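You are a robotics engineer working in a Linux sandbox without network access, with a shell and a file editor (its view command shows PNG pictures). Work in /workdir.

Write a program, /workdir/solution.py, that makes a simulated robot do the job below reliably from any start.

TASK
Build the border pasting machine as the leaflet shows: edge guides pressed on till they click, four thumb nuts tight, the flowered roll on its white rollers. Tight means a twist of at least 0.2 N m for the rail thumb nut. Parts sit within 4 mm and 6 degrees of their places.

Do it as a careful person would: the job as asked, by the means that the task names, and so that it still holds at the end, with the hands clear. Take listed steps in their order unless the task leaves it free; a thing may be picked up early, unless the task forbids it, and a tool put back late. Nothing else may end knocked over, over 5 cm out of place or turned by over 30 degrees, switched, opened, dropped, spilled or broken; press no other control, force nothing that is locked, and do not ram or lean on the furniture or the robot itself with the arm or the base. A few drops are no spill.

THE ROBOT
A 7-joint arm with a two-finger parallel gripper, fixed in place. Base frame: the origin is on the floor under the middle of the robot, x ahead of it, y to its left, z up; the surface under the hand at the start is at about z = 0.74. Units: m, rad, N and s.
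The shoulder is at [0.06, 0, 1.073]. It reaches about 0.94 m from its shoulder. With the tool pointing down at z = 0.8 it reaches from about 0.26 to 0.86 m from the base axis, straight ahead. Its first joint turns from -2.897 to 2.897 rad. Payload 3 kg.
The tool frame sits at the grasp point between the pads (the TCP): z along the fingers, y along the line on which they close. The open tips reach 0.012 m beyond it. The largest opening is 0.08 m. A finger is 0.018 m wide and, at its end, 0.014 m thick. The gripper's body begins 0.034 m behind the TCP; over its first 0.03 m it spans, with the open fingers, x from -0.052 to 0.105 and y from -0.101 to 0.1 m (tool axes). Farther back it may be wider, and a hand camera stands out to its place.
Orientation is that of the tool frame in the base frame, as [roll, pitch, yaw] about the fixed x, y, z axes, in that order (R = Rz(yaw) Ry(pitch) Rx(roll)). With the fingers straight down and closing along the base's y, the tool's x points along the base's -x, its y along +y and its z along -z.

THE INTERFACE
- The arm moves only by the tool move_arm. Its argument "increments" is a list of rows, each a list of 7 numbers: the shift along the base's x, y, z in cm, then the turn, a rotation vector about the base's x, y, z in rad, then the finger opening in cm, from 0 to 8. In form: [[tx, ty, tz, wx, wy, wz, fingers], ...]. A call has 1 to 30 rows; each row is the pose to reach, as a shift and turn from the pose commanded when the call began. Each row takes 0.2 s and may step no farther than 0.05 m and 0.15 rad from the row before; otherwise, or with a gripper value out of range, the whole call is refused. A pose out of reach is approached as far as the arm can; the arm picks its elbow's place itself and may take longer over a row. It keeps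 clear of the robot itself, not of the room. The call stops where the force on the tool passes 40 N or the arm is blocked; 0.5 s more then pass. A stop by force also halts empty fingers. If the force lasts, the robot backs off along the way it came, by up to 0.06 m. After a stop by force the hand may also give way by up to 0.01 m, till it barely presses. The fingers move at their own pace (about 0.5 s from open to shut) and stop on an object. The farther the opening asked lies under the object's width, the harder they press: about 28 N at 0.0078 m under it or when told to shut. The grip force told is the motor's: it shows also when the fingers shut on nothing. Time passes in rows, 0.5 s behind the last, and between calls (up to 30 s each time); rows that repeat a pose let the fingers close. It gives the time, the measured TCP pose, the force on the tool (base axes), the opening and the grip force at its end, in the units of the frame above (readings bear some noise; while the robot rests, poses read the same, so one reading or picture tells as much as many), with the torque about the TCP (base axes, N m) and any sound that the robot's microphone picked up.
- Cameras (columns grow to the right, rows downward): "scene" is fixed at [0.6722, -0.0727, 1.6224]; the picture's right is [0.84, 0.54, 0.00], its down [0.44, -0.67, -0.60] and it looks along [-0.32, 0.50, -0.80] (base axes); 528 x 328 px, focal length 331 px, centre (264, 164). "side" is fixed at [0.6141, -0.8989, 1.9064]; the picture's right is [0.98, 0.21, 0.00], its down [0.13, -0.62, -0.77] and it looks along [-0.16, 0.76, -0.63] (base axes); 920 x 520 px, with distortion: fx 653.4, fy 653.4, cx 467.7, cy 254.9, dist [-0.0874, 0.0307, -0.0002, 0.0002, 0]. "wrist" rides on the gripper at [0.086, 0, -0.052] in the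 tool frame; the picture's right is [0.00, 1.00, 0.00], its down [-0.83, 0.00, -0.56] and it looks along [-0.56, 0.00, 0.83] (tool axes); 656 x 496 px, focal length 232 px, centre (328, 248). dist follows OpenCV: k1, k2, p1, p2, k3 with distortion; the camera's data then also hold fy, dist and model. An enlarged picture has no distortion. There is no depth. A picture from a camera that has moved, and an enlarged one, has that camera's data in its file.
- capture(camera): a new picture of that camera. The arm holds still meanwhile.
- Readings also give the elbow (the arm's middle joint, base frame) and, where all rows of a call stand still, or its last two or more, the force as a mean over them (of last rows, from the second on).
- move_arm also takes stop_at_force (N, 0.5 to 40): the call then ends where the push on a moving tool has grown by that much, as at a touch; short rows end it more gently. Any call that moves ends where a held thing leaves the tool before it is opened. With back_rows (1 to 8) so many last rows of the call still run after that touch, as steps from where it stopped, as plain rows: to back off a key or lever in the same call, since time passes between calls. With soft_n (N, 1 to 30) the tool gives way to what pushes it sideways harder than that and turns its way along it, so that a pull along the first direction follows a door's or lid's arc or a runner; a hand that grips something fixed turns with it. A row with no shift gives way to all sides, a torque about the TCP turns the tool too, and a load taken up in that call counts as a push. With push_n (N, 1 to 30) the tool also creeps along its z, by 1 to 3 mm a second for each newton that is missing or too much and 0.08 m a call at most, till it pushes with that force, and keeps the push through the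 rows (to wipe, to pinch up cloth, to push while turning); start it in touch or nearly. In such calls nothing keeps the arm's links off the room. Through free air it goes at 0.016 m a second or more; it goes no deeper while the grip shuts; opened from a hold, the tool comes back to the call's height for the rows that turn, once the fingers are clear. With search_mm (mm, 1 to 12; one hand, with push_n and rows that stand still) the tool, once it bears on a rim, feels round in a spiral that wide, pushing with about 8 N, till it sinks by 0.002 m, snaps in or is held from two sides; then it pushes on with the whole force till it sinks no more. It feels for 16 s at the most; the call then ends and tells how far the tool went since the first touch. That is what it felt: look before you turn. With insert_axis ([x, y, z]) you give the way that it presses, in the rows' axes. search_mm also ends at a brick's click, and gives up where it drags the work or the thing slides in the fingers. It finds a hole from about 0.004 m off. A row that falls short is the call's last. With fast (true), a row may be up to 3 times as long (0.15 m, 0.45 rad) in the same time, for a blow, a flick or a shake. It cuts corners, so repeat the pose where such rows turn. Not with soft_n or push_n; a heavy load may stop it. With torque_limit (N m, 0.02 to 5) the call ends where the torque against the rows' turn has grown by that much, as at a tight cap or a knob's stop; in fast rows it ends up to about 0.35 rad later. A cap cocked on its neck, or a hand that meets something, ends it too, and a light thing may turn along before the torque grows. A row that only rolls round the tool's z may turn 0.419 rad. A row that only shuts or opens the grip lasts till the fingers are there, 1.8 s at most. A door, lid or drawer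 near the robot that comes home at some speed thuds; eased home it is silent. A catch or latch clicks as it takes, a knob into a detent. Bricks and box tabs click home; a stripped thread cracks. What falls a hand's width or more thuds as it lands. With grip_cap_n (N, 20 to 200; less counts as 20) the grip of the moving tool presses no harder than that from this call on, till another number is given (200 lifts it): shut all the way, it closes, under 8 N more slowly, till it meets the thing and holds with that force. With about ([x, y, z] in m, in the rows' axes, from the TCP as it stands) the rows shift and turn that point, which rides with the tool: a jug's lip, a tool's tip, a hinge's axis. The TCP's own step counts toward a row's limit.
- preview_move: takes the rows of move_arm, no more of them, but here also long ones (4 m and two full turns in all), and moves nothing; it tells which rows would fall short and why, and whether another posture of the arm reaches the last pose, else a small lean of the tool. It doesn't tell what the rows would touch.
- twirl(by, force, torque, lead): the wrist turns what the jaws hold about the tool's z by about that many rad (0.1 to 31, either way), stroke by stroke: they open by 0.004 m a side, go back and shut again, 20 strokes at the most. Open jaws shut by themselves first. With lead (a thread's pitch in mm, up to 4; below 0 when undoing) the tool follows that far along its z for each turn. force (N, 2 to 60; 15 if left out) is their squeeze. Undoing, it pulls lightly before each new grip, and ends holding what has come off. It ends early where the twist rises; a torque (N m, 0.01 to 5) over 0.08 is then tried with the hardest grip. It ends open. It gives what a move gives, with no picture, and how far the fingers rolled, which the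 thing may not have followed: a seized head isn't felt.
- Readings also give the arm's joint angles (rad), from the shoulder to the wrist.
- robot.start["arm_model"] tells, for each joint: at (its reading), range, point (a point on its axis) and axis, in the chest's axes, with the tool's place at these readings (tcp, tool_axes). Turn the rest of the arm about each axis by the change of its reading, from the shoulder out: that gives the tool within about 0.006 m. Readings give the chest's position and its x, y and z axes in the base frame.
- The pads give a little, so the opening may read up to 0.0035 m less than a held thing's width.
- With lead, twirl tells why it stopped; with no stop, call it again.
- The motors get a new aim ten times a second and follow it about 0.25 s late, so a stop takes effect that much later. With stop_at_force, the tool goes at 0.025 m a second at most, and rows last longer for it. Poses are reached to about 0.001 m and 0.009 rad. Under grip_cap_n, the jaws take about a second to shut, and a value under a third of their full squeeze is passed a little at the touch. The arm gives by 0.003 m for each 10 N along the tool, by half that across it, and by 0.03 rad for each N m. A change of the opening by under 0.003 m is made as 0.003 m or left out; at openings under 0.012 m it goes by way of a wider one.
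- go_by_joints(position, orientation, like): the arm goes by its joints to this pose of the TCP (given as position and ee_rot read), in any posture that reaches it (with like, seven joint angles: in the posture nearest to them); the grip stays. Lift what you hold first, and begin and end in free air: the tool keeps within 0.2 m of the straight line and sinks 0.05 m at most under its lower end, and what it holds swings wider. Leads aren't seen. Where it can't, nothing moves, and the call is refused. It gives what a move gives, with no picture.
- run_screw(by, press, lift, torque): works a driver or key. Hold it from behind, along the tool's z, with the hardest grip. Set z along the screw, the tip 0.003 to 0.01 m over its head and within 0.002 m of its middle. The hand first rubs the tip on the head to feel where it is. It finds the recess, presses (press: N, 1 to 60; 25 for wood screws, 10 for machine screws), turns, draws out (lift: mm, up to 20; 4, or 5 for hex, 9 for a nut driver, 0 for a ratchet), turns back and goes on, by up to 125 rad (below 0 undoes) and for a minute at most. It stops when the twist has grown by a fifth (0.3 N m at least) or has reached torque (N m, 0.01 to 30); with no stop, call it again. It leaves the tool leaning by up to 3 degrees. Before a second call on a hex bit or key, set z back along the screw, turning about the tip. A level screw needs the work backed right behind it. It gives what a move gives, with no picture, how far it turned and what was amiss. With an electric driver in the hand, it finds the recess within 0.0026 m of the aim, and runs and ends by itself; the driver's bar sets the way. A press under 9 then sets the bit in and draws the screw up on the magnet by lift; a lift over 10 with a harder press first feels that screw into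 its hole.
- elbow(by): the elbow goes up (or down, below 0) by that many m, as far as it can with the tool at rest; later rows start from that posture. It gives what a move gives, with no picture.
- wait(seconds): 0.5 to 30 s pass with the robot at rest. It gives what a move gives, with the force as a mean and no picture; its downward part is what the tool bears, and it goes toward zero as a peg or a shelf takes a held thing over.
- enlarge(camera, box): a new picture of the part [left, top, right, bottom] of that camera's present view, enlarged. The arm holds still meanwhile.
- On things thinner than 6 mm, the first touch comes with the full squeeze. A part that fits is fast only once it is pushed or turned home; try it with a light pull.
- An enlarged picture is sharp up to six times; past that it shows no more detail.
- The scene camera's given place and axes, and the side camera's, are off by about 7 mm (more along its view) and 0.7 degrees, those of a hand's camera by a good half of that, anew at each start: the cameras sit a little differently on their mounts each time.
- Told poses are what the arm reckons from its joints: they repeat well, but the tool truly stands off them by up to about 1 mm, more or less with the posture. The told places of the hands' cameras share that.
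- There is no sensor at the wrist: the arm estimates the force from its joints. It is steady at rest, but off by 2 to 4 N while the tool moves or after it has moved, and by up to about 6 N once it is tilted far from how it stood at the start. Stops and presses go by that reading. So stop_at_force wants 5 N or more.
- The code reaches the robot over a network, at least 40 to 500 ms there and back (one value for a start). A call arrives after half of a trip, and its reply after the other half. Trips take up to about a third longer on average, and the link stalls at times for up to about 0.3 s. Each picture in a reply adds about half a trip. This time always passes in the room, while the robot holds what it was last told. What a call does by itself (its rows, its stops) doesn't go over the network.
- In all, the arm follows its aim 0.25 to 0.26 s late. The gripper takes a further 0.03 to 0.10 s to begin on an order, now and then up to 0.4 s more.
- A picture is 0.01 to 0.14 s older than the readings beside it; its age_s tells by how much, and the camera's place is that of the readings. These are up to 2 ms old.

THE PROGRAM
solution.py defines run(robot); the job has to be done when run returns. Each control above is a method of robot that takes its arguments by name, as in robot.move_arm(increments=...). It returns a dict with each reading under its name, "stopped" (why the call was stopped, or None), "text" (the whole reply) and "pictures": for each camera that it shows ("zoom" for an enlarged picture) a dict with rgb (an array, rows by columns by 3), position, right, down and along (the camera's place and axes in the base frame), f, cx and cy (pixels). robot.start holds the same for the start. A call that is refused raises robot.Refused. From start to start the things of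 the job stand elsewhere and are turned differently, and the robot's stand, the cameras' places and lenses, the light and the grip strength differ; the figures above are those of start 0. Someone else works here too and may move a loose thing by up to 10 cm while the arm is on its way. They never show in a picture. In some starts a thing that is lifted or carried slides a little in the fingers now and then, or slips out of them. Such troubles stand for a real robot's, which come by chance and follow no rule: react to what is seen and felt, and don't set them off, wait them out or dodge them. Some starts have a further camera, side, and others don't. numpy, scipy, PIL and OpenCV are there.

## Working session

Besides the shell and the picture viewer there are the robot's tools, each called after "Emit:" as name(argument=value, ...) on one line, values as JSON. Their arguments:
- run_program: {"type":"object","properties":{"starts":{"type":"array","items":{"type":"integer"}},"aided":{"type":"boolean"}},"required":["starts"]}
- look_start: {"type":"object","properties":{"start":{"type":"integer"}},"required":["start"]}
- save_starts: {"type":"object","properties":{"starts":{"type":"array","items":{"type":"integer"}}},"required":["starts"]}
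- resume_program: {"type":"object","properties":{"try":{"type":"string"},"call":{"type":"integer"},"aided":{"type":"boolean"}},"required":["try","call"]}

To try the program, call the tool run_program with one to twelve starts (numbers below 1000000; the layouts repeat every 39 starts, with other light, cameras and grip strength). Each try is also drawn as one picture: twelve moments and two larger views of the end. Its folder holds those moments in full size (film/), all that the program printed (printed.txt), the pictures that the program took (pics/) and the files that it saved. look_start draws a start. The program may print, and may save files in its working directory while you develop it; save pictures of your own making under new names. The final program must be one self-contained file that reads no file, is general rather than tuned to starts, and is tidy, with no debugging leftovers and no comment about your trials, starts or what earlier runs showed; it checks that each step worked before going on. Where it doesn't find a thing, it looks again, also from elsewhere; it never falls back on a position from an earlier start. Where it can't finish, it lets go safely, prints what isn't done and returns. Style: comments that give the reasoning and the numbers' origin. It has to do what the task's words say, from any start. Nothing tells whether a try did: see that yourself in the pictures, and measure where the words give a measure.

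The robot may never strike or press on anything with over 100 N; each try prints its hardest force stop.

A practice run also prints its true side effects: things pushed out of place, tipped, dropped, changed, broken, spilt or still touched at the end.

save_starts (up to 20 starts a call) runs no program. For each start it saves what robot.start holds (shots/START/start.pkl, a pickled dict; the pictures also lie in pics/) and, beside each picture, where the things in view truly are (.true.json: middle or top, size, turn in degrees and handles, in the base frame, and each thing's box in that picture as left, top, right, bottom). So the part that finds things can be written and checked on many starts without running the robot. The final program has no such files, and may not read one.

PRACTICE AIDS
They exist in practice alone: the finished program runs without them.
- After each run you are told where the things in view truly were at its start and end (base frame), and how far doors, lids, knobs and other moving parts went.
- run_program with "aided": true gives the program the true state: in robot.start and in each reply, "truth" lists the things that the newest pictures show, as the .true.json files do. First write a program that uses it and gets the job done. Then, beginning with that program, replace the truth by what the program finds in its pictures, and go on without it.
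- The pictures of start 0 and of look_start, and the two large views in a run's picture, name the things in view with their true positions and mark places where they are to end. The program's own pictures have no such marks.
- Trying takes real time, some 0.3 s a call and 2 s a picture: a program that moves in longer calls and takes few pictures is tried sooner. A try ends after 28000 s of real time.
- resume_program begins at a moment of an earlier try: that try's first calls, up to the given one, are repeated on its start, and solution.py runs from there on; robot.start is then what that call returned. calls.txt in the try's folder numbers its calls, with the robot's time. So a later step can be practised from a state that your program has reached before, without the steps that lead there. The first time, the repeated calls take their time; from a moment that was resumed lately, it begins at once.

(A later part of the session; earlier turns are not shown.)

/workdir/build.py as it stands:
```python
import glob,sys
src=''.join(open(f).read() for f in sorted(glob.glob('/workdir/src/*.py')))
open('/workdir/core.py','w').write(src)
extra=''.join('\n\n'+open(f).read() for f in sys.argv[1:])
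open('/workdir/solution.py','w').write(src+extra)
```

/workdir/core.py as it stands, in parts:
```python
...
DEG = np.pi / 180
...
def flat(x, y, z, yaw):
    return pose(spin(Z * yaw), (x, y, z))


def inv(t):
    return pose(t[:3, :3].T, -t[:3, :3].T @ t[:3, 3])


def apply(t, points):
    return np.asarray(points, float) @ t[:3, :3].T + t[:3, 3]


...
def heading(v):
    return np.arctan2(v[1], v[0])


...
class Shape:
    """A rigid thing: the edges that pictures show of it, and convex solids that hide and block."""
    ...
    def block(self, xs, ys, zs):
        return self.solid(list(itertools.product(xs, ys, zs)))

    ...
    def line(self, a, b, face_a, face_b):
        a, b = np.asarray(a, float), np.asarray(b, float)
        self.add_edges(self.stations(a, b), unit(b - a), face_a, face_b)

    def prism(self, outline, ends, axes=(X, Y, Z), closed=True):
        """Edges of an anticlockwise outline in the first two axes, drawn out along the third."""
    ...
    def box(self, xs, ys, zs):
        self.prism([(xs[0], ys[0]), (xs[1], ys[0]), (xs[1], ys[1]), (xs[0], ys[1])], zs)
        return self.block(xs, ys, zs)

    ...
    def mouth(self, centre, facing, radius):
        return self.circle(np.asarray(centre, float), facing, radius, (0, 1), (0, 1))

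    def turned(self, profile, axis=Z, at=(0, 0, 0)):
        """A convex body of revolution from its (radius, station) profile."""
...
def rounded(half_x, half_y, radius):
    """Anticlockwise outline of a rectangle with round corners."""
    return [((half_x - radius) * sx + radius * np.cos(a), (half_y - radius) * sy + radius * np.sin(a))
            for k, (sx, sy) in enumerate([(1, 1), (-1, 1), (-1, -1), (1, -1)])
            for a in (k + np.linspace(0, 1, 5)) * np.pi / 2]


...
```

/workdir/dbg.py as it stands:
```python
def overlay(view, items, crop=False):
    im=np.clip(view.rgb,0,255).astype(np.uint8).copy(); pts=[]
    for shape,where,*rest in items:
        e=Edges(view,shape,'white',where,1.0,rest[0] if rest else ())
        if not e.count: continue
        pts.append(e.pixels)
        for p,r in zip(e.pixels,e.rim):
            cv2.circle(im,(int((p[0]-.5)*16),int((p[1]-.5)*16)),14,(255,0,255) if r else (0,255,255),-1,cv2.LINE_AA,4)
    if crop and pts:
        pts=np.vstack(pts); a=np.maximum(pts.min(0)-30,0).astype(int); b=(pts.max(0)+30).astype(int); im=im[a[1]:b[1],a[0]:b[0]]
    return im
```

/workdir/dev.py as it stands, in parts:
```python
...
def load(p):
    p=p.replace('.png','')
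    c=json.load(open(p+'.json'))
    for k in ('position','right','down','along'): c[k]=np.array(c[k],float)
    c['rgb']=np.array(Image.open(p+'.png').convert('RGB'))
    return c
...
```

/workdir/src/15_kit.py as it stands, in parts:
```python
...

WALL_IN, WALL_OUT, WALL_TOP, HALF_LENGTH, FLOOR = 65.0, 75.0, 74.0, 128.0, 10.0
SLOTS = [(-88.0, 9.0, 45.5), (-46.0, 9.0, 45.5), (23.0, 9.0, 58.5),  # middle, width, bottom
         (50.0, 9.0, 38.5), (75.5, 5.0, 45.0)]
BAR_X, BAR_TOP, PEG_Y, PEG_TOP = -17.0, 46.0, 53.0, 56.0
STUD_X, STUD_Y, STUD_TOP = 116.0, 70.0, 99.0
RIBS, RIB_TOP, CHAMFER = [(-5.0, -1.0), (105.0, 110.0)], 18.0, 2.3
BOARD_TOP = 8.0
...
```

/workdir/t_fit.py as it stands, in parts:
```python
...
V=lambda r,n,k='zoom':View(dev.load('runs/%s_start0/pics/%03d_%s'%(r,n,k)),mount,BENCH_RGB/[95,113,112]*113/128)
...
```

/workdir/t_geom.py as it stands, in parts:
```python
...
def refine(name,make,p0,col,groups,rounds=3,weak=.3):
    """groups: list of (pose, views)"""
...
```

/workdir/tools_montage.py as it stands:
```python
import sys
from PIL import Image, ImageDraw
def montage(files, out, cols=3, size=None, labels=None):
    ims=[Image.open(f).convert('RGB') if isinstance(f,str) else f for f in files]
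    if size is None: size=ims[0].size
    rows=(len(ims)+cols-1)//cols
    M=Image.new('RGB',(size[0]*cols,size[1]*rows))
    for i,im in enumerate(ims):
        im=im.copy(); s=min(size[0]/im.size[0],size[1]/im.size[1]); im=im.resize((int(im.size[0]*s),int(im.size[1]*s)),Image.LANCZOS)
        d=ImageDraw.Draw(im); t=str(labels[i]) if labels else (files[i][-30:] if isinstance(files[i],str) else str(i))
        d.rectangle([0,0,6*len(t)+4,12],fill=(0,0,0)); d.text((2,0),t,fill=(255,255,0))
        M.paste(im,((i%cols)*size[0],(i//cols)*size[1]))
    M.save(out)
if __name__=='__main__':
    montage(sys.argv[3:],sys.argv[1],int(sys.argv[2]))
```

View /workdir/start0/pics/000_side.png

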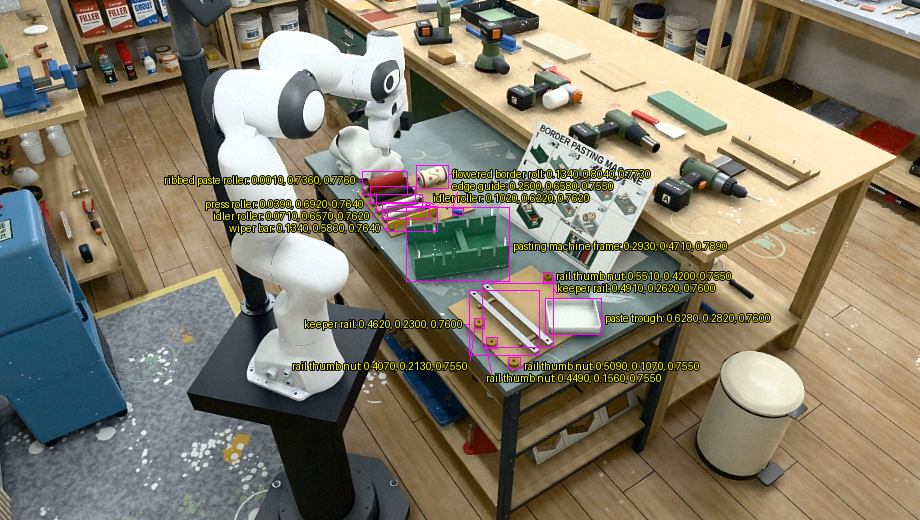

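```bash
cd /workdir && cat base.py body.py; python -c "
import pickle
d=pickle.load(open('shots/0/start.pkl','rb'))
for k,v in d.items():
    if k not in('pictures','text'): print(k,v)
"; cat shots/0/pics/000_scene.true.json | head -60; ls runs/007_start0/pics | head -40
```

```text
import numpy as np, cv2, pickle
from scipy.spatial.transform import Rotation as Rot

def unit(v):
    v=np.asarray(v,float); return v/np.linalg.norm(v)
def down(yaw):
    """tool pointing down, its x axis (the camera's side) along the heading yaw"""
    x=np.array([np.cos(yaw),np.sin(yaw),0.]); z=np.array([0,0,-1.])
    return np.column_stack([x,np.cross(z,x),z])
class Arm:
    def __init__(s,robot):
        s.robot=robot; s.take(robot.start); s.p=s.pos.copy(); s.R=s.rot.copy(); s.g=s.width
    def take(s,r):
        s.r=r; s.pos=np.array(r['position']); s.rot=Rot.from_euler('xyz',r['ee_rot']).as_matrix()
        s.width=r['gripper_width']; s.force=np.array(r['contact_force']); s.q=np.array(r['joint angles']); return r
    def rows(s,poses,**kw):
        inc=[list((p-s.p)*100)+list(Rot.from_matrix(R@s.R.T).as_rotvec())+[g*100] for p,R,g in poses]
        r=s.take(s.robot.move_arm(increments=[[float(x) for x in row] for row in inc],**kw))
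        s.p,s.R,s.g=poses[-1]
        if r['stopped']:
            print('stopped',r['stopped']); s.p,s.R=s.pos.copy(),s.rot.copy()
        return r
    def go(s,p=None,R=None,g=None,step=.04,turn=.12,**kw):
        p=s.p if p is None else np.array(p,float); R=s.R if R is None else R; g=s.g if g is None else g
        w=Rot.from_matrix(R@s.R.T).as_rotvec()
        n=max(1,int(np.ceil(max(np.linalg.norm(p-s.p)/step,np.linalg.norm(w)/turn))))
        P=[(s.p+(p-s.p)*k/n,Rot.from_rotvec(w*k/n).as_matrix()@s.R,g) for k in range(1,n+1)]
        for i in range(0,n,25):
            r=s.rows(P[i:i+25],**kw)
            if r['stopped']: break
        return r
CAMP=np.array([.086,0,-.052]); CAMA=unit([-.56,0,.83])
def tilt(R,a):
    """turn about the tool's own y"""
    return R@Rot.from_rotvec([0,a,0]).as_matrix()
def lookpose(target,dist,yaw,off):
    """camera looks at target from the side 'yaw', 'off' rad from the vertical"""
    R=tilt(down(yaw),np.radians(34.1)-off)
    return np.array(target)-R@(CAMA*dist+CAMP),R
def px(c,P):
    d=np.asarray(P)-c['position']; return np.stack([c['cx']+c['f']*(d@c['right'])/(d@c['along']),c['cy']+c['f']*(d@c['down'])/(d@c['along'])],-1)
def zoom(robot,c,P,w,cam='wrist'):
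    m=px(c,P); h=w*c['rgb'].shape[0]/c['rgb'].shape[1]
    H,W=c['rgb'].shape[:2]
    x=min(max(m[0]-w/2,0),W-w); y=min(max(m[1]-h/2,0),H-h)
    return robot.enlarge(camera=cam,box=[int(x),int(y),int(x+w),int(y+h)])['pictures']['zoom']
def run(robot):
    a=Arm(robot); seen=set()
    def view(T,dist,yaw,off,ws=()):
        p,R=lookpose(T,dist,np.radians(yaw),np.radians(off))
        a.go([a.p[0],a.p[1],max(a.p[2],p[2],.95)])
        a.go([p[0],p[1],a.p[2]],R); r=a.go(p); robot.wait(seconds=.5)
        r=robot.capture(camera='wrist'); c=r['pictures']['wrist']
        for t in r['truth']:
            if t['name'] not in seen: seen.add(t['name']); print(t)
        for w in ws: zoom(robot,c,T,w)
    for t in robot.start['truth']: seen.add(t['name'])
    view([.54,.59,.76],.33,-135,34)
    view([.40,.66,.76],.33,-100,34)
    view([-.08,.80,.78],.30,-90,34,[330])
    view([-.08,.80,.78],.30,-48,45,[330])
    view([-.08,.80,.78],.30,-140,45,[330])
    view([.134,.804,.773],.2,-138,34,[200])
    view([.134,.804,.773],.2,-48,45,[200])
    view([.134,.75,.773],.3,-100,20,[400])
    view([.5,.28,.75],.35,-135,10,[400])
    view([.628,.282,.76],.18,-167,55,[260])
    view([.628,.282,.76],.18,-77,55,[260])
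    print(robot.preview_move(increments=[[10,0,0,0,0,0,8],[50,0,0,0,0,0,8]]))
    print(robot.preview_move(increments=[[0,0,5,0,0,1.5,8],[0,0,5,0,0,3,8],[0,0,5,0,0,4.5,8]]))
    print(robot.preview_move(increments=[[0,0,5,0,0,0,8]]))
    print({k:v for k,v in a.go(a.p+[0,0,.02],None,0).items() if k not in('truth','text')})
stopped None
time 0.0
position [0.1223, 0.4864, 1.0742]
ee_rot [-3.142, 0.0, -3.14]
contact_force [0.0, 0.0, 0.0]
moment [0.0, 0.0, 0.0]
gripper_width 0.0799
finger_force 0.1
joint angles [1.332, -0.173, 0.108, 2.257, 0.021, 1.058, 1.426]
elbow [0.058, 0.0279, 1.3979]
chest position [0.0001, 0.0001, 1.0731]
chest axes [[1.0, 0.0004, 0.0], [-0.0004, 1.0, 0.0], [0.0, 0.0, 1.0]]
arm_model {'at': [1.33081, -0.17226, 0.10804, 2.25601, 0.02112, 1.05715, 1.42506], 'range': [[-2.86234, 2.86234], [-1.72788, 1.72788], [-2.86234, 2.86234], [0.10472, 3.03687], [-2.86234, 2.86234], [-0.57596, 3.12414], [-3.64774, 2.07694]], 'point': [[0.06, 0.0, 0.0], [0.06, 0.0, 0.0], [0.0471, -0.0526, 0.3113], [0.0577, 0.028, 0.3254], [0.1097, 0.3993, 0.2085], [0.1097, 0.3993, 0.2085], [0.1223, 0.4864, 0.1015]], 'axis': [[0.0, 0.0, 1.0], [-0.9714, 0.2376, 0.0], [-0.0408, -0.1666, 0.9852], [-0.9909, 0.133, -0.0185], [0.1249, 0.8619, -0.4915], [-0.9897, 0.1433, -0.0001], [0.0001, -0.0002, -1.0]], 'slides': [False, False, False, False, False, False, False], 'tcp': [0.1223, 0.4863, 0.0015], 'tool_axes': [[-1.0, -0.0019, -0.0001], [-0.0019, 1.0, -0.0002], [0.0001, -0.0002, -1.0]]}
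{"time_s": 0.0, "things": [{"name": "pasting machine frame", "centre": [0.293, 0.471, 0.789], "size": [0.256, 0.16, 0.099], "yaw": -155.0, "tilt": 0, "foot_top_z": [0.74, 0.839], "box": [212, 118, 299, 181]}, {"name": "ribbed paste roller", "centre": [0.001, 0.736, 0.776], "size": [0.043, 0.043, 0.152], "yaw": -48.0, "tilt": 90, "foot_top_z": [0.754, 0.797], "box": [213, 69, 252, 83]}, {"name": "press roller", "centre": [0.039, 0.692, 0.764], "size": [0.02, 0.02, 0.152], "yaw": -48.0, "tilt": 90, "foot_top_z": [0.754, 0.774], "box": [215, 84, 254, 92]}, {"name": "idler roller", "centre": [0.071, 0.657, 0.762], "size": [0.016, 0.016, 0.152], "yaw": -48.0, "tilt": 90, "foot_top_z": [0.754, 0.77], "box": [216, 93, 256, 100]}, {"name": "idler roller", "centre": [0.102, 0.622, 0.762], "size": [0.016, 0.016, 0.152], "yaw": -48.0, "tilt": 90, "foot_top_z": [0.754, 0.77], "box": [216, 101, 257, 109]}, {"name": "wiper bar", "centre": [0.134, 0.586, 0.764], "size": [0.01, 0.159, 0.026], "yaw": -48.0, "tilt": 0, "foot_top_z": [0.751, 0.777], "box": [216, 108, 260, 119]}, {"name": "flowered border roll", "centre": [0.134, 0.804, 0.773], "size": [0.05, 0.05, 0.09], "yaw": -48.0, "tilt": 90, "foot_top_z": [0.748, 0.798], "box": [258, 71, 283, 86]}, {"name": "paste trough", "centre": [0.628, 0.282, 0.76], "size": [0.102, 0.126, 0.025], "yaw": 103.0, "tilt": 0, "foot_top_z": [0.748, 0.773], "box": [294, 229, 349, 280]}, {"name": "keeper rail", "centre": [0.462, 0.23, 0.76], "size": [0.256, 0.016, 0.008], "yaw": -42.0, "tilt": 0, "foot_top_z": [0.756, 0.764], "box": [246, 198, 276, 284]}, {"name": "keeper rail", "centre": [0.491, 0.262, 0.76], "size": [0.256, 0.016, 0.008], "yaw": -42.0, "tilt": 0, "foot_top_z": [0.756, 0.764], "box": [260, 195, 291, 279]}, {"name": "edge guide", "centre":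 [0.25, 0.658, 0.755], "size": [0.015, 0.015, 0.028], "yaw": 175.0, "tilt": 91, "foot_top_z": [0.748, 0.763], "box": [272, 113, 280, 119]}, {"name": "edge guide", "centre": [0.143, 0.546, 0.751], "size": [0.015, 0.015, 0.028], "yaw": 0.0, "tilt": 109, "foot_top_z": [0.739, 0.763]}, {"name": "rail thumb nut", "centre": [0.551, 0.42, 0.755], "size": [0.026, 0.026, 0.014], "yaw": 40.0, "tilt": 0, "foot_top_z": [0.748, 0.762], "box": [315, 199, 324, 208]}, {"name": "rail thumb nut", "centre": [0.407, 0.213, 0.755], "size": [0.026, 0.026, 0.014], "yaw": -42.0, "tilt": 0, "foot_top_z": [0.748, 0.762], "box": [235, 228, 244, 238]}, {"name": "rail thumb nut", "centre": [0.449, 0.156, 0.755], "size": [0.026, 0.026, 0.014], "yaw": 101.0, "tilt": 0, "foot_top_z": [0.748, 0.762], "box": [235, 252, 245, 262]}, {"name": "rail thumb nut", "centre": [0.509, 0.107, 0.755], "size": [0.026, 0.026, 0.014], "yaw": 117.0, "tilt": 0, "foot_top_z": [0.748, 0.762], "box": [243, 280, 254, 291]}]}000_scene.json
000_scene.png
000_side.json
000_side.png
000_wrist.json
000_wrist.png
006_wrist.json
006_wrist.png
011_wrist.json
011_wrist.png
018_wrist.json
018_wrist.png
019_zoom.json
019_zoom.png
024_wrist.json
024_wrist.png
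025_zoom.json
025_zoom.png
032_wrist.json
032_wrist.png
033_zoom.json
033_zoom.png
039_wrist.json
039_wrist.png
040_zoom.json
040_zoom.png
046_wrist.json
046_wrist.png
047_zoom.json
047_zoom.png
053_wrist.json
053_wrist.png
054_zoom.json
054_zoom.png
060_wrist.json
060_wrist.png
061_zoom.json
061_zoom.png
067_wrist.json
067_wrist.png
```

```bash
cd /workdir && python -c "
from tools_montage import montage
montage(['shots/%d/pics/000_scene.png'%s for s in (0,3,8,13,14,15,24,34,36)],'v/a1.png',3,labels=[0,3,8,13,14,15,24,34,36])
montage(['runs/007_start0/pics/%s.png'%s for s in ('053_wrist','054_zoom','060_wrist','061_zoom')],'v/a2.png',2)
"
```

```text
(no output)
```

View /workdir/v/a1.png

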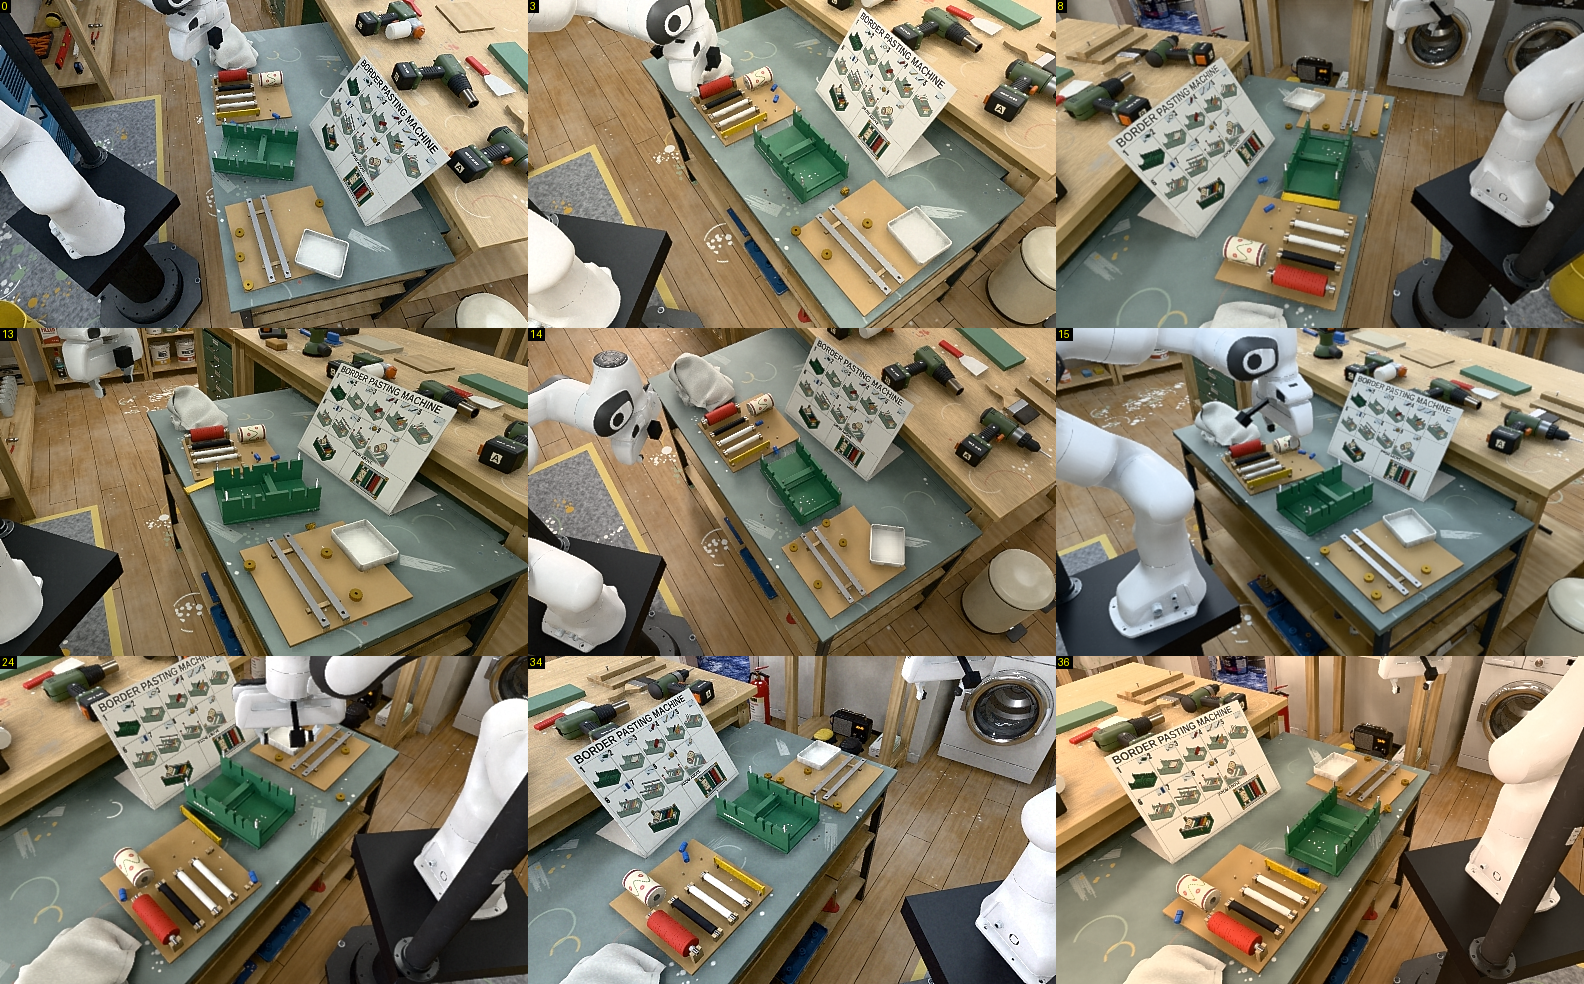

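View /workdir/v/a2.png

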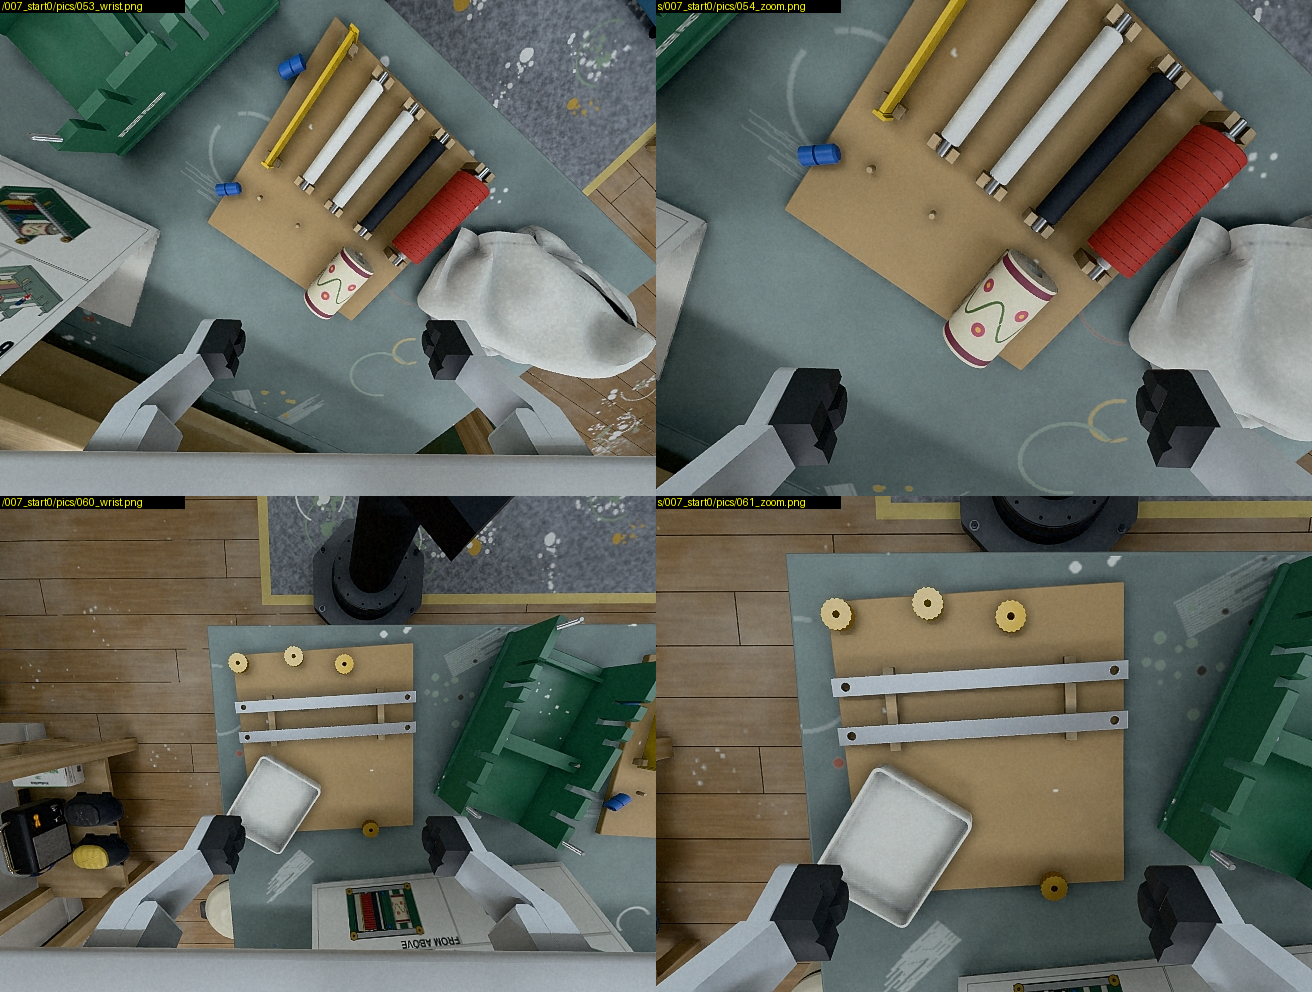

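```bash
cd /workdir && cat t_geom.py | head -50; cat dev.py; python -c "
from tools_montage import montage
montage(['runs/007_start0/pics/%s.png'%s for s in ('068_zoom','075_zoom','040_zoom','047_zoom')]+['runs/006_start0/pics/%s.png'%s for s in ('016_zoom','022_zoom')],'v/a2.png',3,size=(520,394))
"
```

```text
from t_fit import *
from scipy.spatial import cKDTree
def refine(name,make,p0,col,groups,rounds=3,weak=.3):
    """groups: list of (pose, views)"""
    keys=list(p0); p=np.array([p0[k] for k in keys],float); groups=[list(g) for g in groups]
    for it in range(rounds):
        sh=make(**dict(zip(keys,p))); obs=[]
        for gi,g in enumerate(groups):
            g[0],q=fit(sh,col,g[0],g[1],reach=3 if it==0 else 1)
            for v in g[1]:
                e=Edges(v,sh,col,g[0],1.2,()); 
                if not e.count: continue
                o,w,_=e.match(np.zeros(e.count),.6 if it<2 else .3); k=w>.4
                obs.append((gi,v,(e.pixels+o[:,None]*e.across)[k],apply(inv(g[0]),e.world[k]),e.scale[k],e.across[k]))
        def res(x):
            s=make(**dict(zip(keys,x[:len(p)]))); out=[]
            for gi,v,px,loc,sc,ac in obs:
                T=nudged(groups[gi][0],x[len(p)+6*gi:][:6]*[1,1,1,.01,.01,.01])
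                P,t,_=s.outline(apply(inv(T),v.eye)); _,i=cKDTree(P).query(loc)
                P=P[i]+t[i]*((loc-P[i])*t[i]).sum(1)[:,None]
                out.append(((v.project(apply(T,P))-px)*ac).sum(1))
            return np.r_[np.concatenate(out),(x[:len(p)]-[p0[k] for k in keys])*weak,x[len(p):]*.05]
        x0=np.r_[p,np.zeros(6*len(groups))]
        def jac(x):
            return np.column_stack([(res(x+d)-res(x-d))/.04 for d in np.eye(len(x))*.02])
        s=least_squares(res,x0,jac,loss='cauchy',f_scale=.5,max_nfev=6); p=s.x[:len(p)]
    print(name,dict(zip(keys,p.round(2).tolist())),'rms',np.median(abs(s.fun)).round(2))
    return make(**dict(zip(keys,p))),groups
if __name__=='__main__':
    def frame(**k):
        core.WALL_IN,core.WALL_OUT,core.WALL_TOP=k['wi'],k['wo'],k['wt']
        core.SLOTS=[(k['x%d'%i],k['w'] if i<4 else k['w4'],k['b%d'%i]) for i in range(5)]
        core.BAR_X,core.BAR_TOP,core.PEG_Y,core.PEG_TOP=k['bx'],k['bt'],k['py'],k['pt']
        core.STUD_X,core.STUD_Y,core.STUD_TOP,core.CHAMFER=k['sx'],k['sy'],k['st'],k['ch']
        return frame_shape()
    p=dict(wi=65,wo=75,wt=74,w=9,w4=5,bx=-17,bt=46,py=53,pt=56,sx=116,sy=70,st=99,ch=2.3)
    for i,(x_,w_,b_) in enumerate(SLOTS): p['x%d'%i]=x_; p['b%d'%i]=b_
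    T=flat(293.5,470.9,740,-155.1*DEG)
    refine('frame',frame,p,'green',[(T,[V('005',n)]) for n in (7,14,22,30)]+[(T,[V('005',n,'wrist')]) for n in (6,13,21,29)],rounds=2)
    lying=lambda x,y,z,yaw:flat(x,y,z,(yaw+90)*DEG)
    B=[V('005',38),V('005',45)]
    rs=lambda r,h,c,ar,ah:Shape(1.5).turned(barrel(r,h,c),X).turned(barrel(ar,ah,.7),X)
    refine('idler',rs,dict(r=8,h=63,c=1,ar=4,ah=76),'white',[(lying(102,622,762,-48),B+[V('006',28),V('006',22)]),(lying(71,657,762,-48),B)])
    refine('press',rs,dict(r=10,h=63,c=1,ar=4,ah=76),'black',[(lying(39,692,764,-48),B+[V('006',34)])])
    refine('paste',lambda r,h,c,ch,cr:Shape(1.5).turned(barrel(r,h,c),X).turned(barrel(4,76,.7),X).turned(barrel(cr,ch),X),dict(r=21,h=56,c=1,ch=63,cr=6),'red',[(lying(1,736,776,-48),B+[V('006',40)])])
    refine('wiper',lambda t,a,b,w,h:Shape(1.5).box((-a,a),(-t,t),(-h,h)).box((a,b),(-w,w),(-h,h)).box((-b,-a),(-w,w),(-h,h)),dict(t=2,a=76.5,b=79.5,w=5,h=13),'yellow',[(lying(134,586,764,-48),B+[V('006',16),V('006',22)])])
    refine('guide',lambda r,g,g2,c,rt,h,l:Shape(0.6).turned([(r,-l),(r,g)]).turned([(5.5,g),(r,g2),(r,c),(rt,l)]).mouth(-l*Z,-Z,h),dict(r=7.5,g=-3,g2=-1,c=12,rt=5.5,h=3.2,l=14),'blue',[(pose(swing(Z,toward(175*DEG)),(250,658,755)),[V('005',52),V('005',59),V('005',66)])])
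    refine('nut',lambda r,h,hr,m,t:Shape(0.6).turned([(hr,-7),(hr,h)]).turned([(r,h),(r,t)]).mouth(t*Z,Z,m),dict(r=12.75,h=-3,hr=7,m=3.1,t=7),'brass',[(flat(449,156,755,0),[V('005',80),V('006',52),V('005',73)])])
    def rail(w,hx,hr):
        s=Shape(1.0).box((-128,128),(-w,w),(-4,4))
import json, numpy as np, cv2
from PIL import Image
def load(p):
    p=p.replace('.png','')
    c=json.load(open(p+'.json'))
    for k in ('position','right','down','along'): c[k]=np.array(c[k],float)
    c['rgb']=np.array(Image.open(p+'.png').convert('RGB'))
    return c
def ray(c,u,v):
    d=c['along']+c['right']*(u-c['cx'])/c['f']+c['down']*(v-c['cy'])/c.get('fy',c['f'])
    return d/np.linalg.norm(d)
def onz(c,u,v,z):
    d=ray(c,u,v); return c['position']+d*(z-c['position'][2])/d[2]
def tri(obs):
    A=np.zeros((3,3)); b=np.zeros(3)
    for c,u,v in obs:
        d=ray(c,u,v); M=np.eye(3)-np.outer(d,d); A+=M; b+=M@c['position']
    return np.linalg.solve(A,b)
from scipy.spatial.transform import Rotation as Rot
def fix(c,x):
    c=dict(c); R=np.column_stack([c['right'],c['down'],c['along']])
    c['position']=c['position']+R@x[:3]; R=R@Rot.from_rotvec(x[3:6]).as_matrix()
    c['right'],c['down'],c['along']=R.T; return c
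def proj(c,P):
    d=np.asarray(P)-c['position']; z=d@c['along']
    return np.stack([c['cx']+c['f']*(d@c['right'])/z,c['cy']+c['f']*(d@c['down'])/z],-1)
def rect(c,O,ex,ey,xr,yr,res,grid=.01):
    xs=np.arange(xr[0],xr[1],res); ys=np.arange(yr[1],yr[0],-res)
    X,Y=np.meshgrid(xs,ys); P=np.array(O)+X[...,None]*ex+Y[...,None]*ey
    uv=(proj(c,P)-.5).astype(np.float32)
    im=cv2.remap(c['rgb'],uv[...,0],uv[...,1],cv2.INTER_CUBIC)
    im=(255*(im/255.)**.7).astype(np.uint8)
    if grid:
        o=im.copy()
        for x in np.arange(np.ceil(xr[0]/grid)*grid,xr[1],grid):
            u=int(round((x-xr[0])/res)); cv2.line(o,(u,0),(u,im.shape[0]),(255,255,0),1)
        for y in np.arange(np.ceil(yr[0]/grid)*grid,yr[1],grid):
            v=int(round((yr[1]-y)/res)); cv2.line(o,(0,v),(im.shape[1],v),(255,255,0),1)
        im=cv2.addWeighted(im,.75,o,.25,0)
        for x in np.arange(np.ceil(xr[0]/grid)*grid,xr[1],grid):
            u=int(round((x-xr[0])/res)); cv2.putText(im,'%d'%round(x*1000),(u-10,10),0,.35,(255,0,0))
        for y in np.arange(np.ceil(yr[0]/grid)*grid,yr[1],grid):
            v=int(round((yr[1]-y)/res)); cv2.putText(im,'%d'%round(y*1000),(0,v+3),0,.35,(255,0,0))
    return Image.fromarray(im)
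```

View /workdir/v/a2.png

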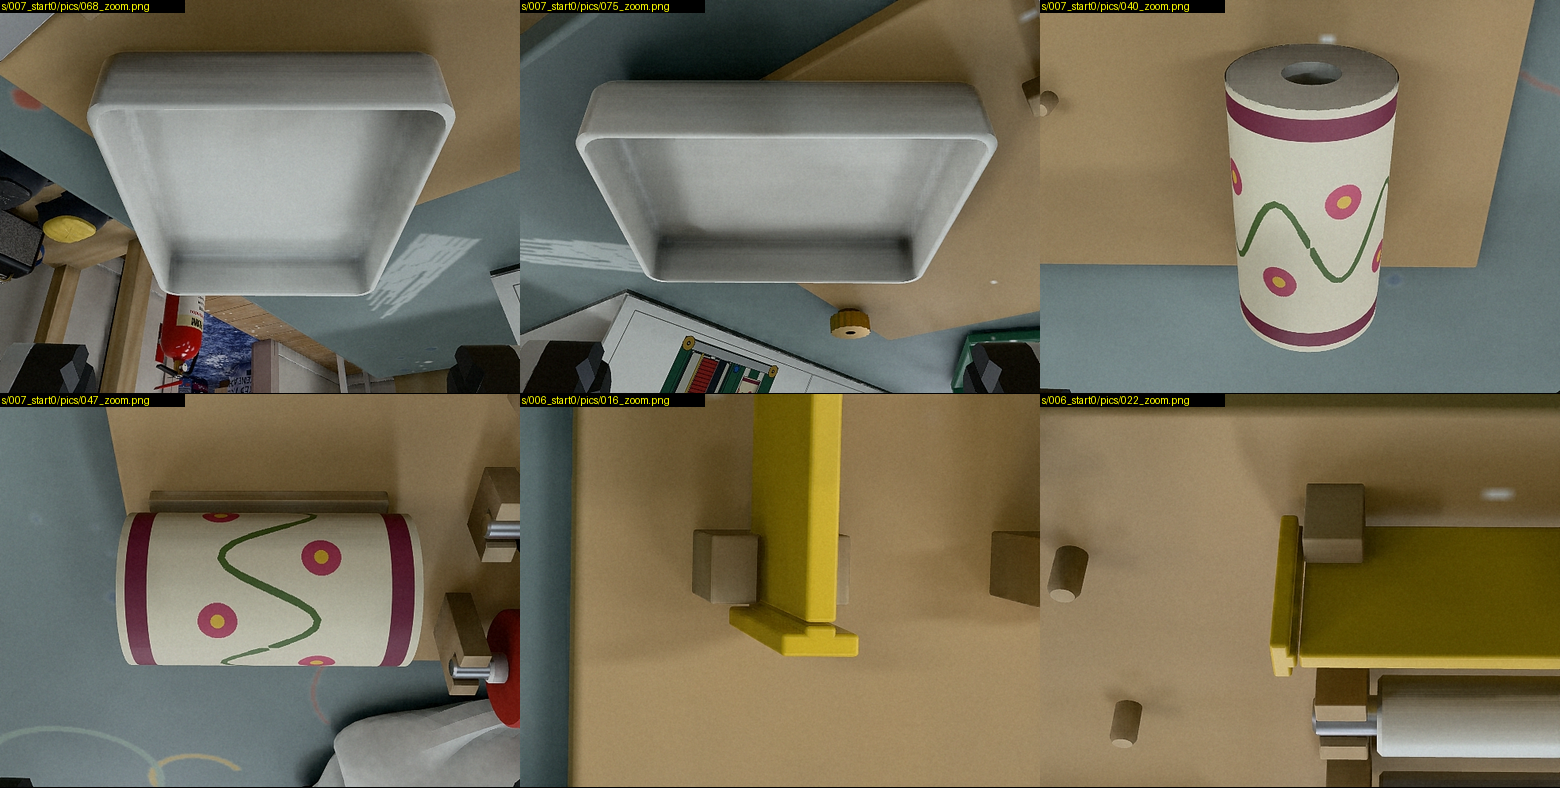

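```bash
cd /workdir && python - <<'E'
import re
s=open('src/15_kit.py').read()
s=s.replace("65.0, 75.0, 74.0, 128.0, 10.0","65.0, 75.0, 75.0, 128.0, 10.0")
s=s.replace("""[(-88.0, 9.0, 45.5), (-46.0, 9.0, 45.5), (23.0, 9.0, 58.5),  # middle, width, bottom
         (50.0, 9.0, 38.5), (75.5, 5.0, 45.0)]""","""[(-88.0, 9.0, 46.0), (-46.0, 9.0, 46.0), (23.5, 9.0, 59.0),  # middle, width, bottom
         (50.0, 9.0, 39.0), (76.0, 5.0, 45.0)]""")
s=s.replace("-17.0, 46.0, 53.0, 56.0","-16.0, 48.0, 53.0, 58.0").replace("18.0, 2.3","18.0, 2.0")
open('src/15_kit.py','w').write(s)
E
python build.py && cat > t_board.py <<'E'
from t_geom import *
B=[V('007',54),V('007',53,'wrist'),V('005',38),V('005',45)]
sh,g=refine('board',lambda a,b,h:Shape(4).box((-a,a),(-b,b),(0,h)),dict(a=130,b=140,h=8),'tan',[(flat(107,699,740,-48*DEG),B),(flat(505,279,740,-42*DEG),[V('007',61),V('007',60,'wrist'),V('005',73)])])
for T,_ in g: print(T[:3,3].round(1),Rotation.from_matrix(T[:3,:3]).as_euler('xyz',degrees=True).round(2))
np.save('boards0.npy',np.array([T for T,_ in g]))
def tr(a,b,a2,b2,r,w,h):
    s=Shape().prism(rounded(a,b,r),(-12.5,h))
    top=s.edges[:,0,2]>h-.01; 
    k=(12.5+s.edges[:,0,2])/(12.5+h); k=np.clip(k,0,1)
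    s.edges[:,0,0]*=(a2/a)*(1-k)+k; s.edges[:,0,1]*=(b2/b)*(1-k)+k
    inner=rounded(a-w,b-w,r-w)
    for p,q in zip(inner,inner[1:]+inner[:1]): s.line((*p,h),(*q,h),Z,Z)
    return s.block((-60,60),(-48,48),(-12.5,11))
sh,g=refine('trough',tr,dict(a=63,b=51,a2=63,b2=51,r=7,w=3,h=12.5),'white',[(flat(628,282,760.5,13*DEG),[V('005',87),V('005',94),V('007',68),V('007',75)])])
print(g[0][0].round(2))
ims=[Image.fromarray(overlay(v,[(sh,g[0][0])],True)) for v in g[0][1]]
sh,g=refine('roll',lambda r,h,m:Shape().turned([(r,-h),(r,h)],X).mouth(h*X,X,m).mouth(-h*X,-X,m),dict(r=25,h=45,m=8.5),'cream',[(flat(134,804,773,42*DEG),[V('007',40),V('007',47),V('007',54)])])
print(g[0][0].round(2))
ims+=[Image.fromarray(overlay(v,[(sh,g[0][0])],True)) for v in g[0][1][:2]]
montage(ims,'v/a1.png',3,size=(520,394))
E
python t_board.py
```

```text
board {'a': 129.52, 'b': 139.55, 'h': 2.2} rms 0.17
[108.4 699.6 746.5] [ -0.12   0.15 -48.26]
[506.8 279.2 746.2] [-3.000e-02  1.100e-01 -4.152e+01]
trough {'a': 62.71, 'b': 50.74, 'a2': 63.11, 'b2': 46.15, 'r': 7.41, 'w': 2.58, 'h': 9.22} rms 0.51
[[ 9.8000e-01 -2.2000e-01 -0.0000e+00  6.2965e+02]
 [ 2.2000e-01  9.8000e-01  0.0000e+00  2.8240e+02]
 [-0.0000e+00 -0.0000e+00  1.0000e+00  7.6314e+02]
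 [ 0.0000e+00  0.0000e+00  0.0000e+00  1.0000e+00]]
roll {'r': 25.23, 'h': 44.83, 'm': 8.89} rms 0.25
[[ 7.5000e-01 -6.6000e-01 -6.0000e-02  1.3518e+02]
 [ 6.7000e-01  7.4000e-01  7.0000e-02  8.0392e+02]
 [ 0.0000e+00 -9.0000e-02  1.0000e+00  7.7292e+02]
 [ 0.0000e+00  0.0000e+00  0.0000e+00  1.0000e+00]]
```

View /workdir/v/a1.png

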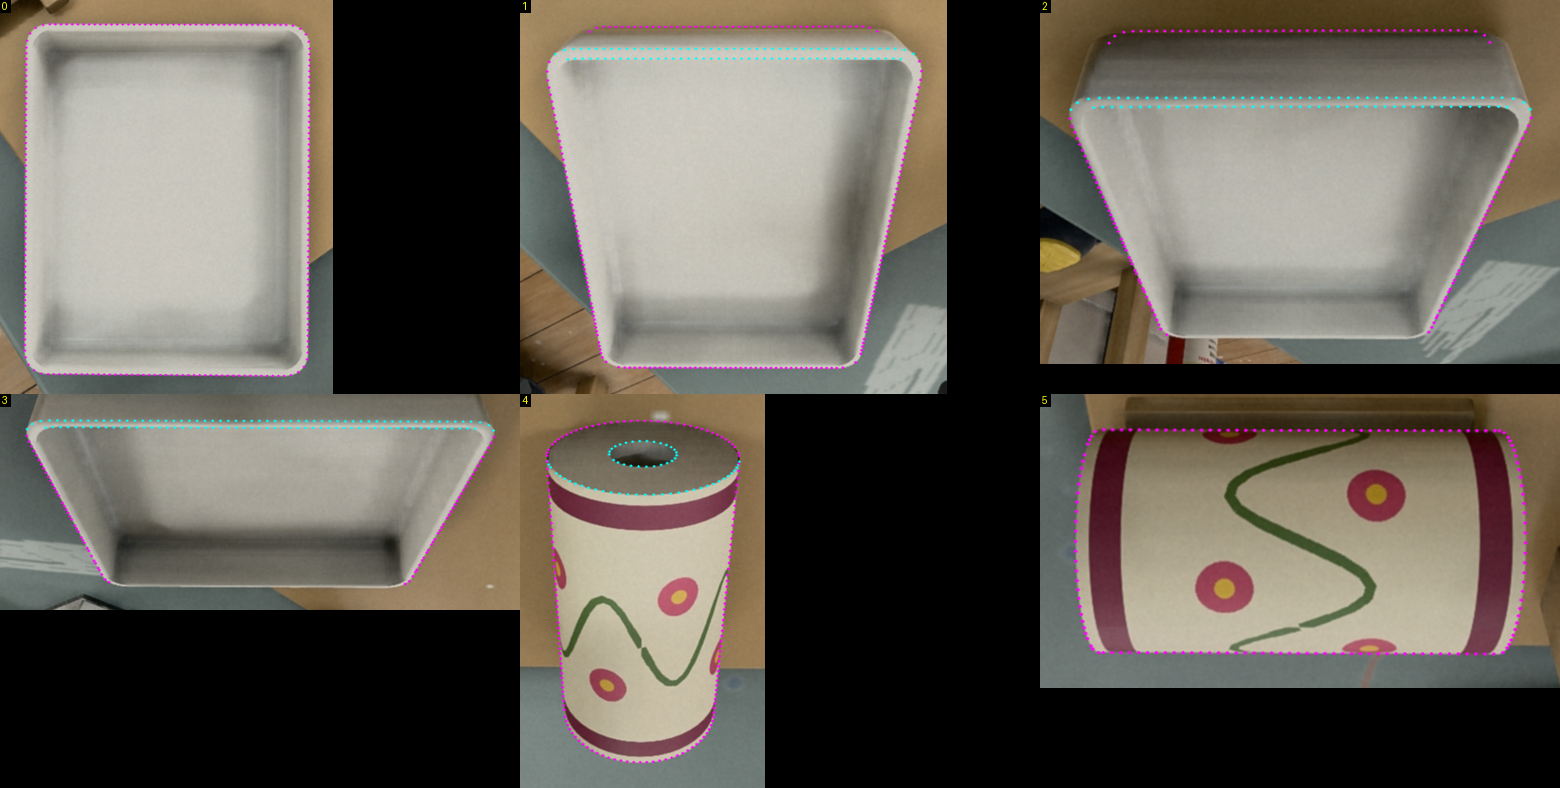

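```bash
cd /workdir && cat > t_board2.py <<'E'
from t_fit import *
Bs=np.load('boards0.npy'); 
RB=flat(*Bs[0][:2,3],740,heading(Bs[0][:3,0])); LB=flat(*Bs[1][:2,3],740,heading(Bs[1][:3,0]))
for n,p in dict(paste=(1,736,776),press=(39,692,764),i1=(71,657,762),i2=(102,622,762),wiper=(134,586,764),roll=(135,804,773)).items(): print(n,apply(inv(RB),p).round(1))
for p in ((462,230,760),(491,262,760)): print(apply(inv(LB),p).round(1))
s=Shape(1.5)
for x,half,top in ((-99,9,40),(-41,9,26),(7,9,24),(54,9,24),(101,9,20)):
    for y in (-70,70): s.box((x-half,x+half),(-56+y-5,-56+y+5),(8,top))
for x in (31,89): s.turned([(3,8),(3,18)],Z,(x,66,0))
s.box((-60-20,-60+20),(90-36,90+36),(8,14))
r=Shape(1.5)
for x in (-78,78): r.box((x-5,x+5),(-90,-8),(8,16))
ims=[Image.fromarray(overlay(v,[(s,RB)],True)) for v in (V('005',38),V('005',45),V('007',47),V('006',40),V('006',22))]
ims+=[Image.fromarray(overlay(v,[(r,LB)],True)) for v in (V('007',61),)]
montage(ims,'v/a1.png',3,size=(560,430))
montage(['runs/007_start0/pics/%s.png'%s for s in ('019_zoom','025_zoom','033_zoom','006_wrist','011_wrist')]+['runs/005_start0/pics/073_zoom.png'],'v/a2.png',3,size=(520,394))
E
python t_board2.py
```

```text
paste [-98.7 -55.9  36. ]
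press [-40.5 -56.8  24. ]
i1 [  6.9 -56.2  22. ]
i2 [ 53.6 -56.4  22. ]
wiper [101.8 -56.5  24. ]
roll [-60.2  89.4  33. ]
[ -0.9 -66.6  20. ]
[ -0.4 -23.4  20. ]
```

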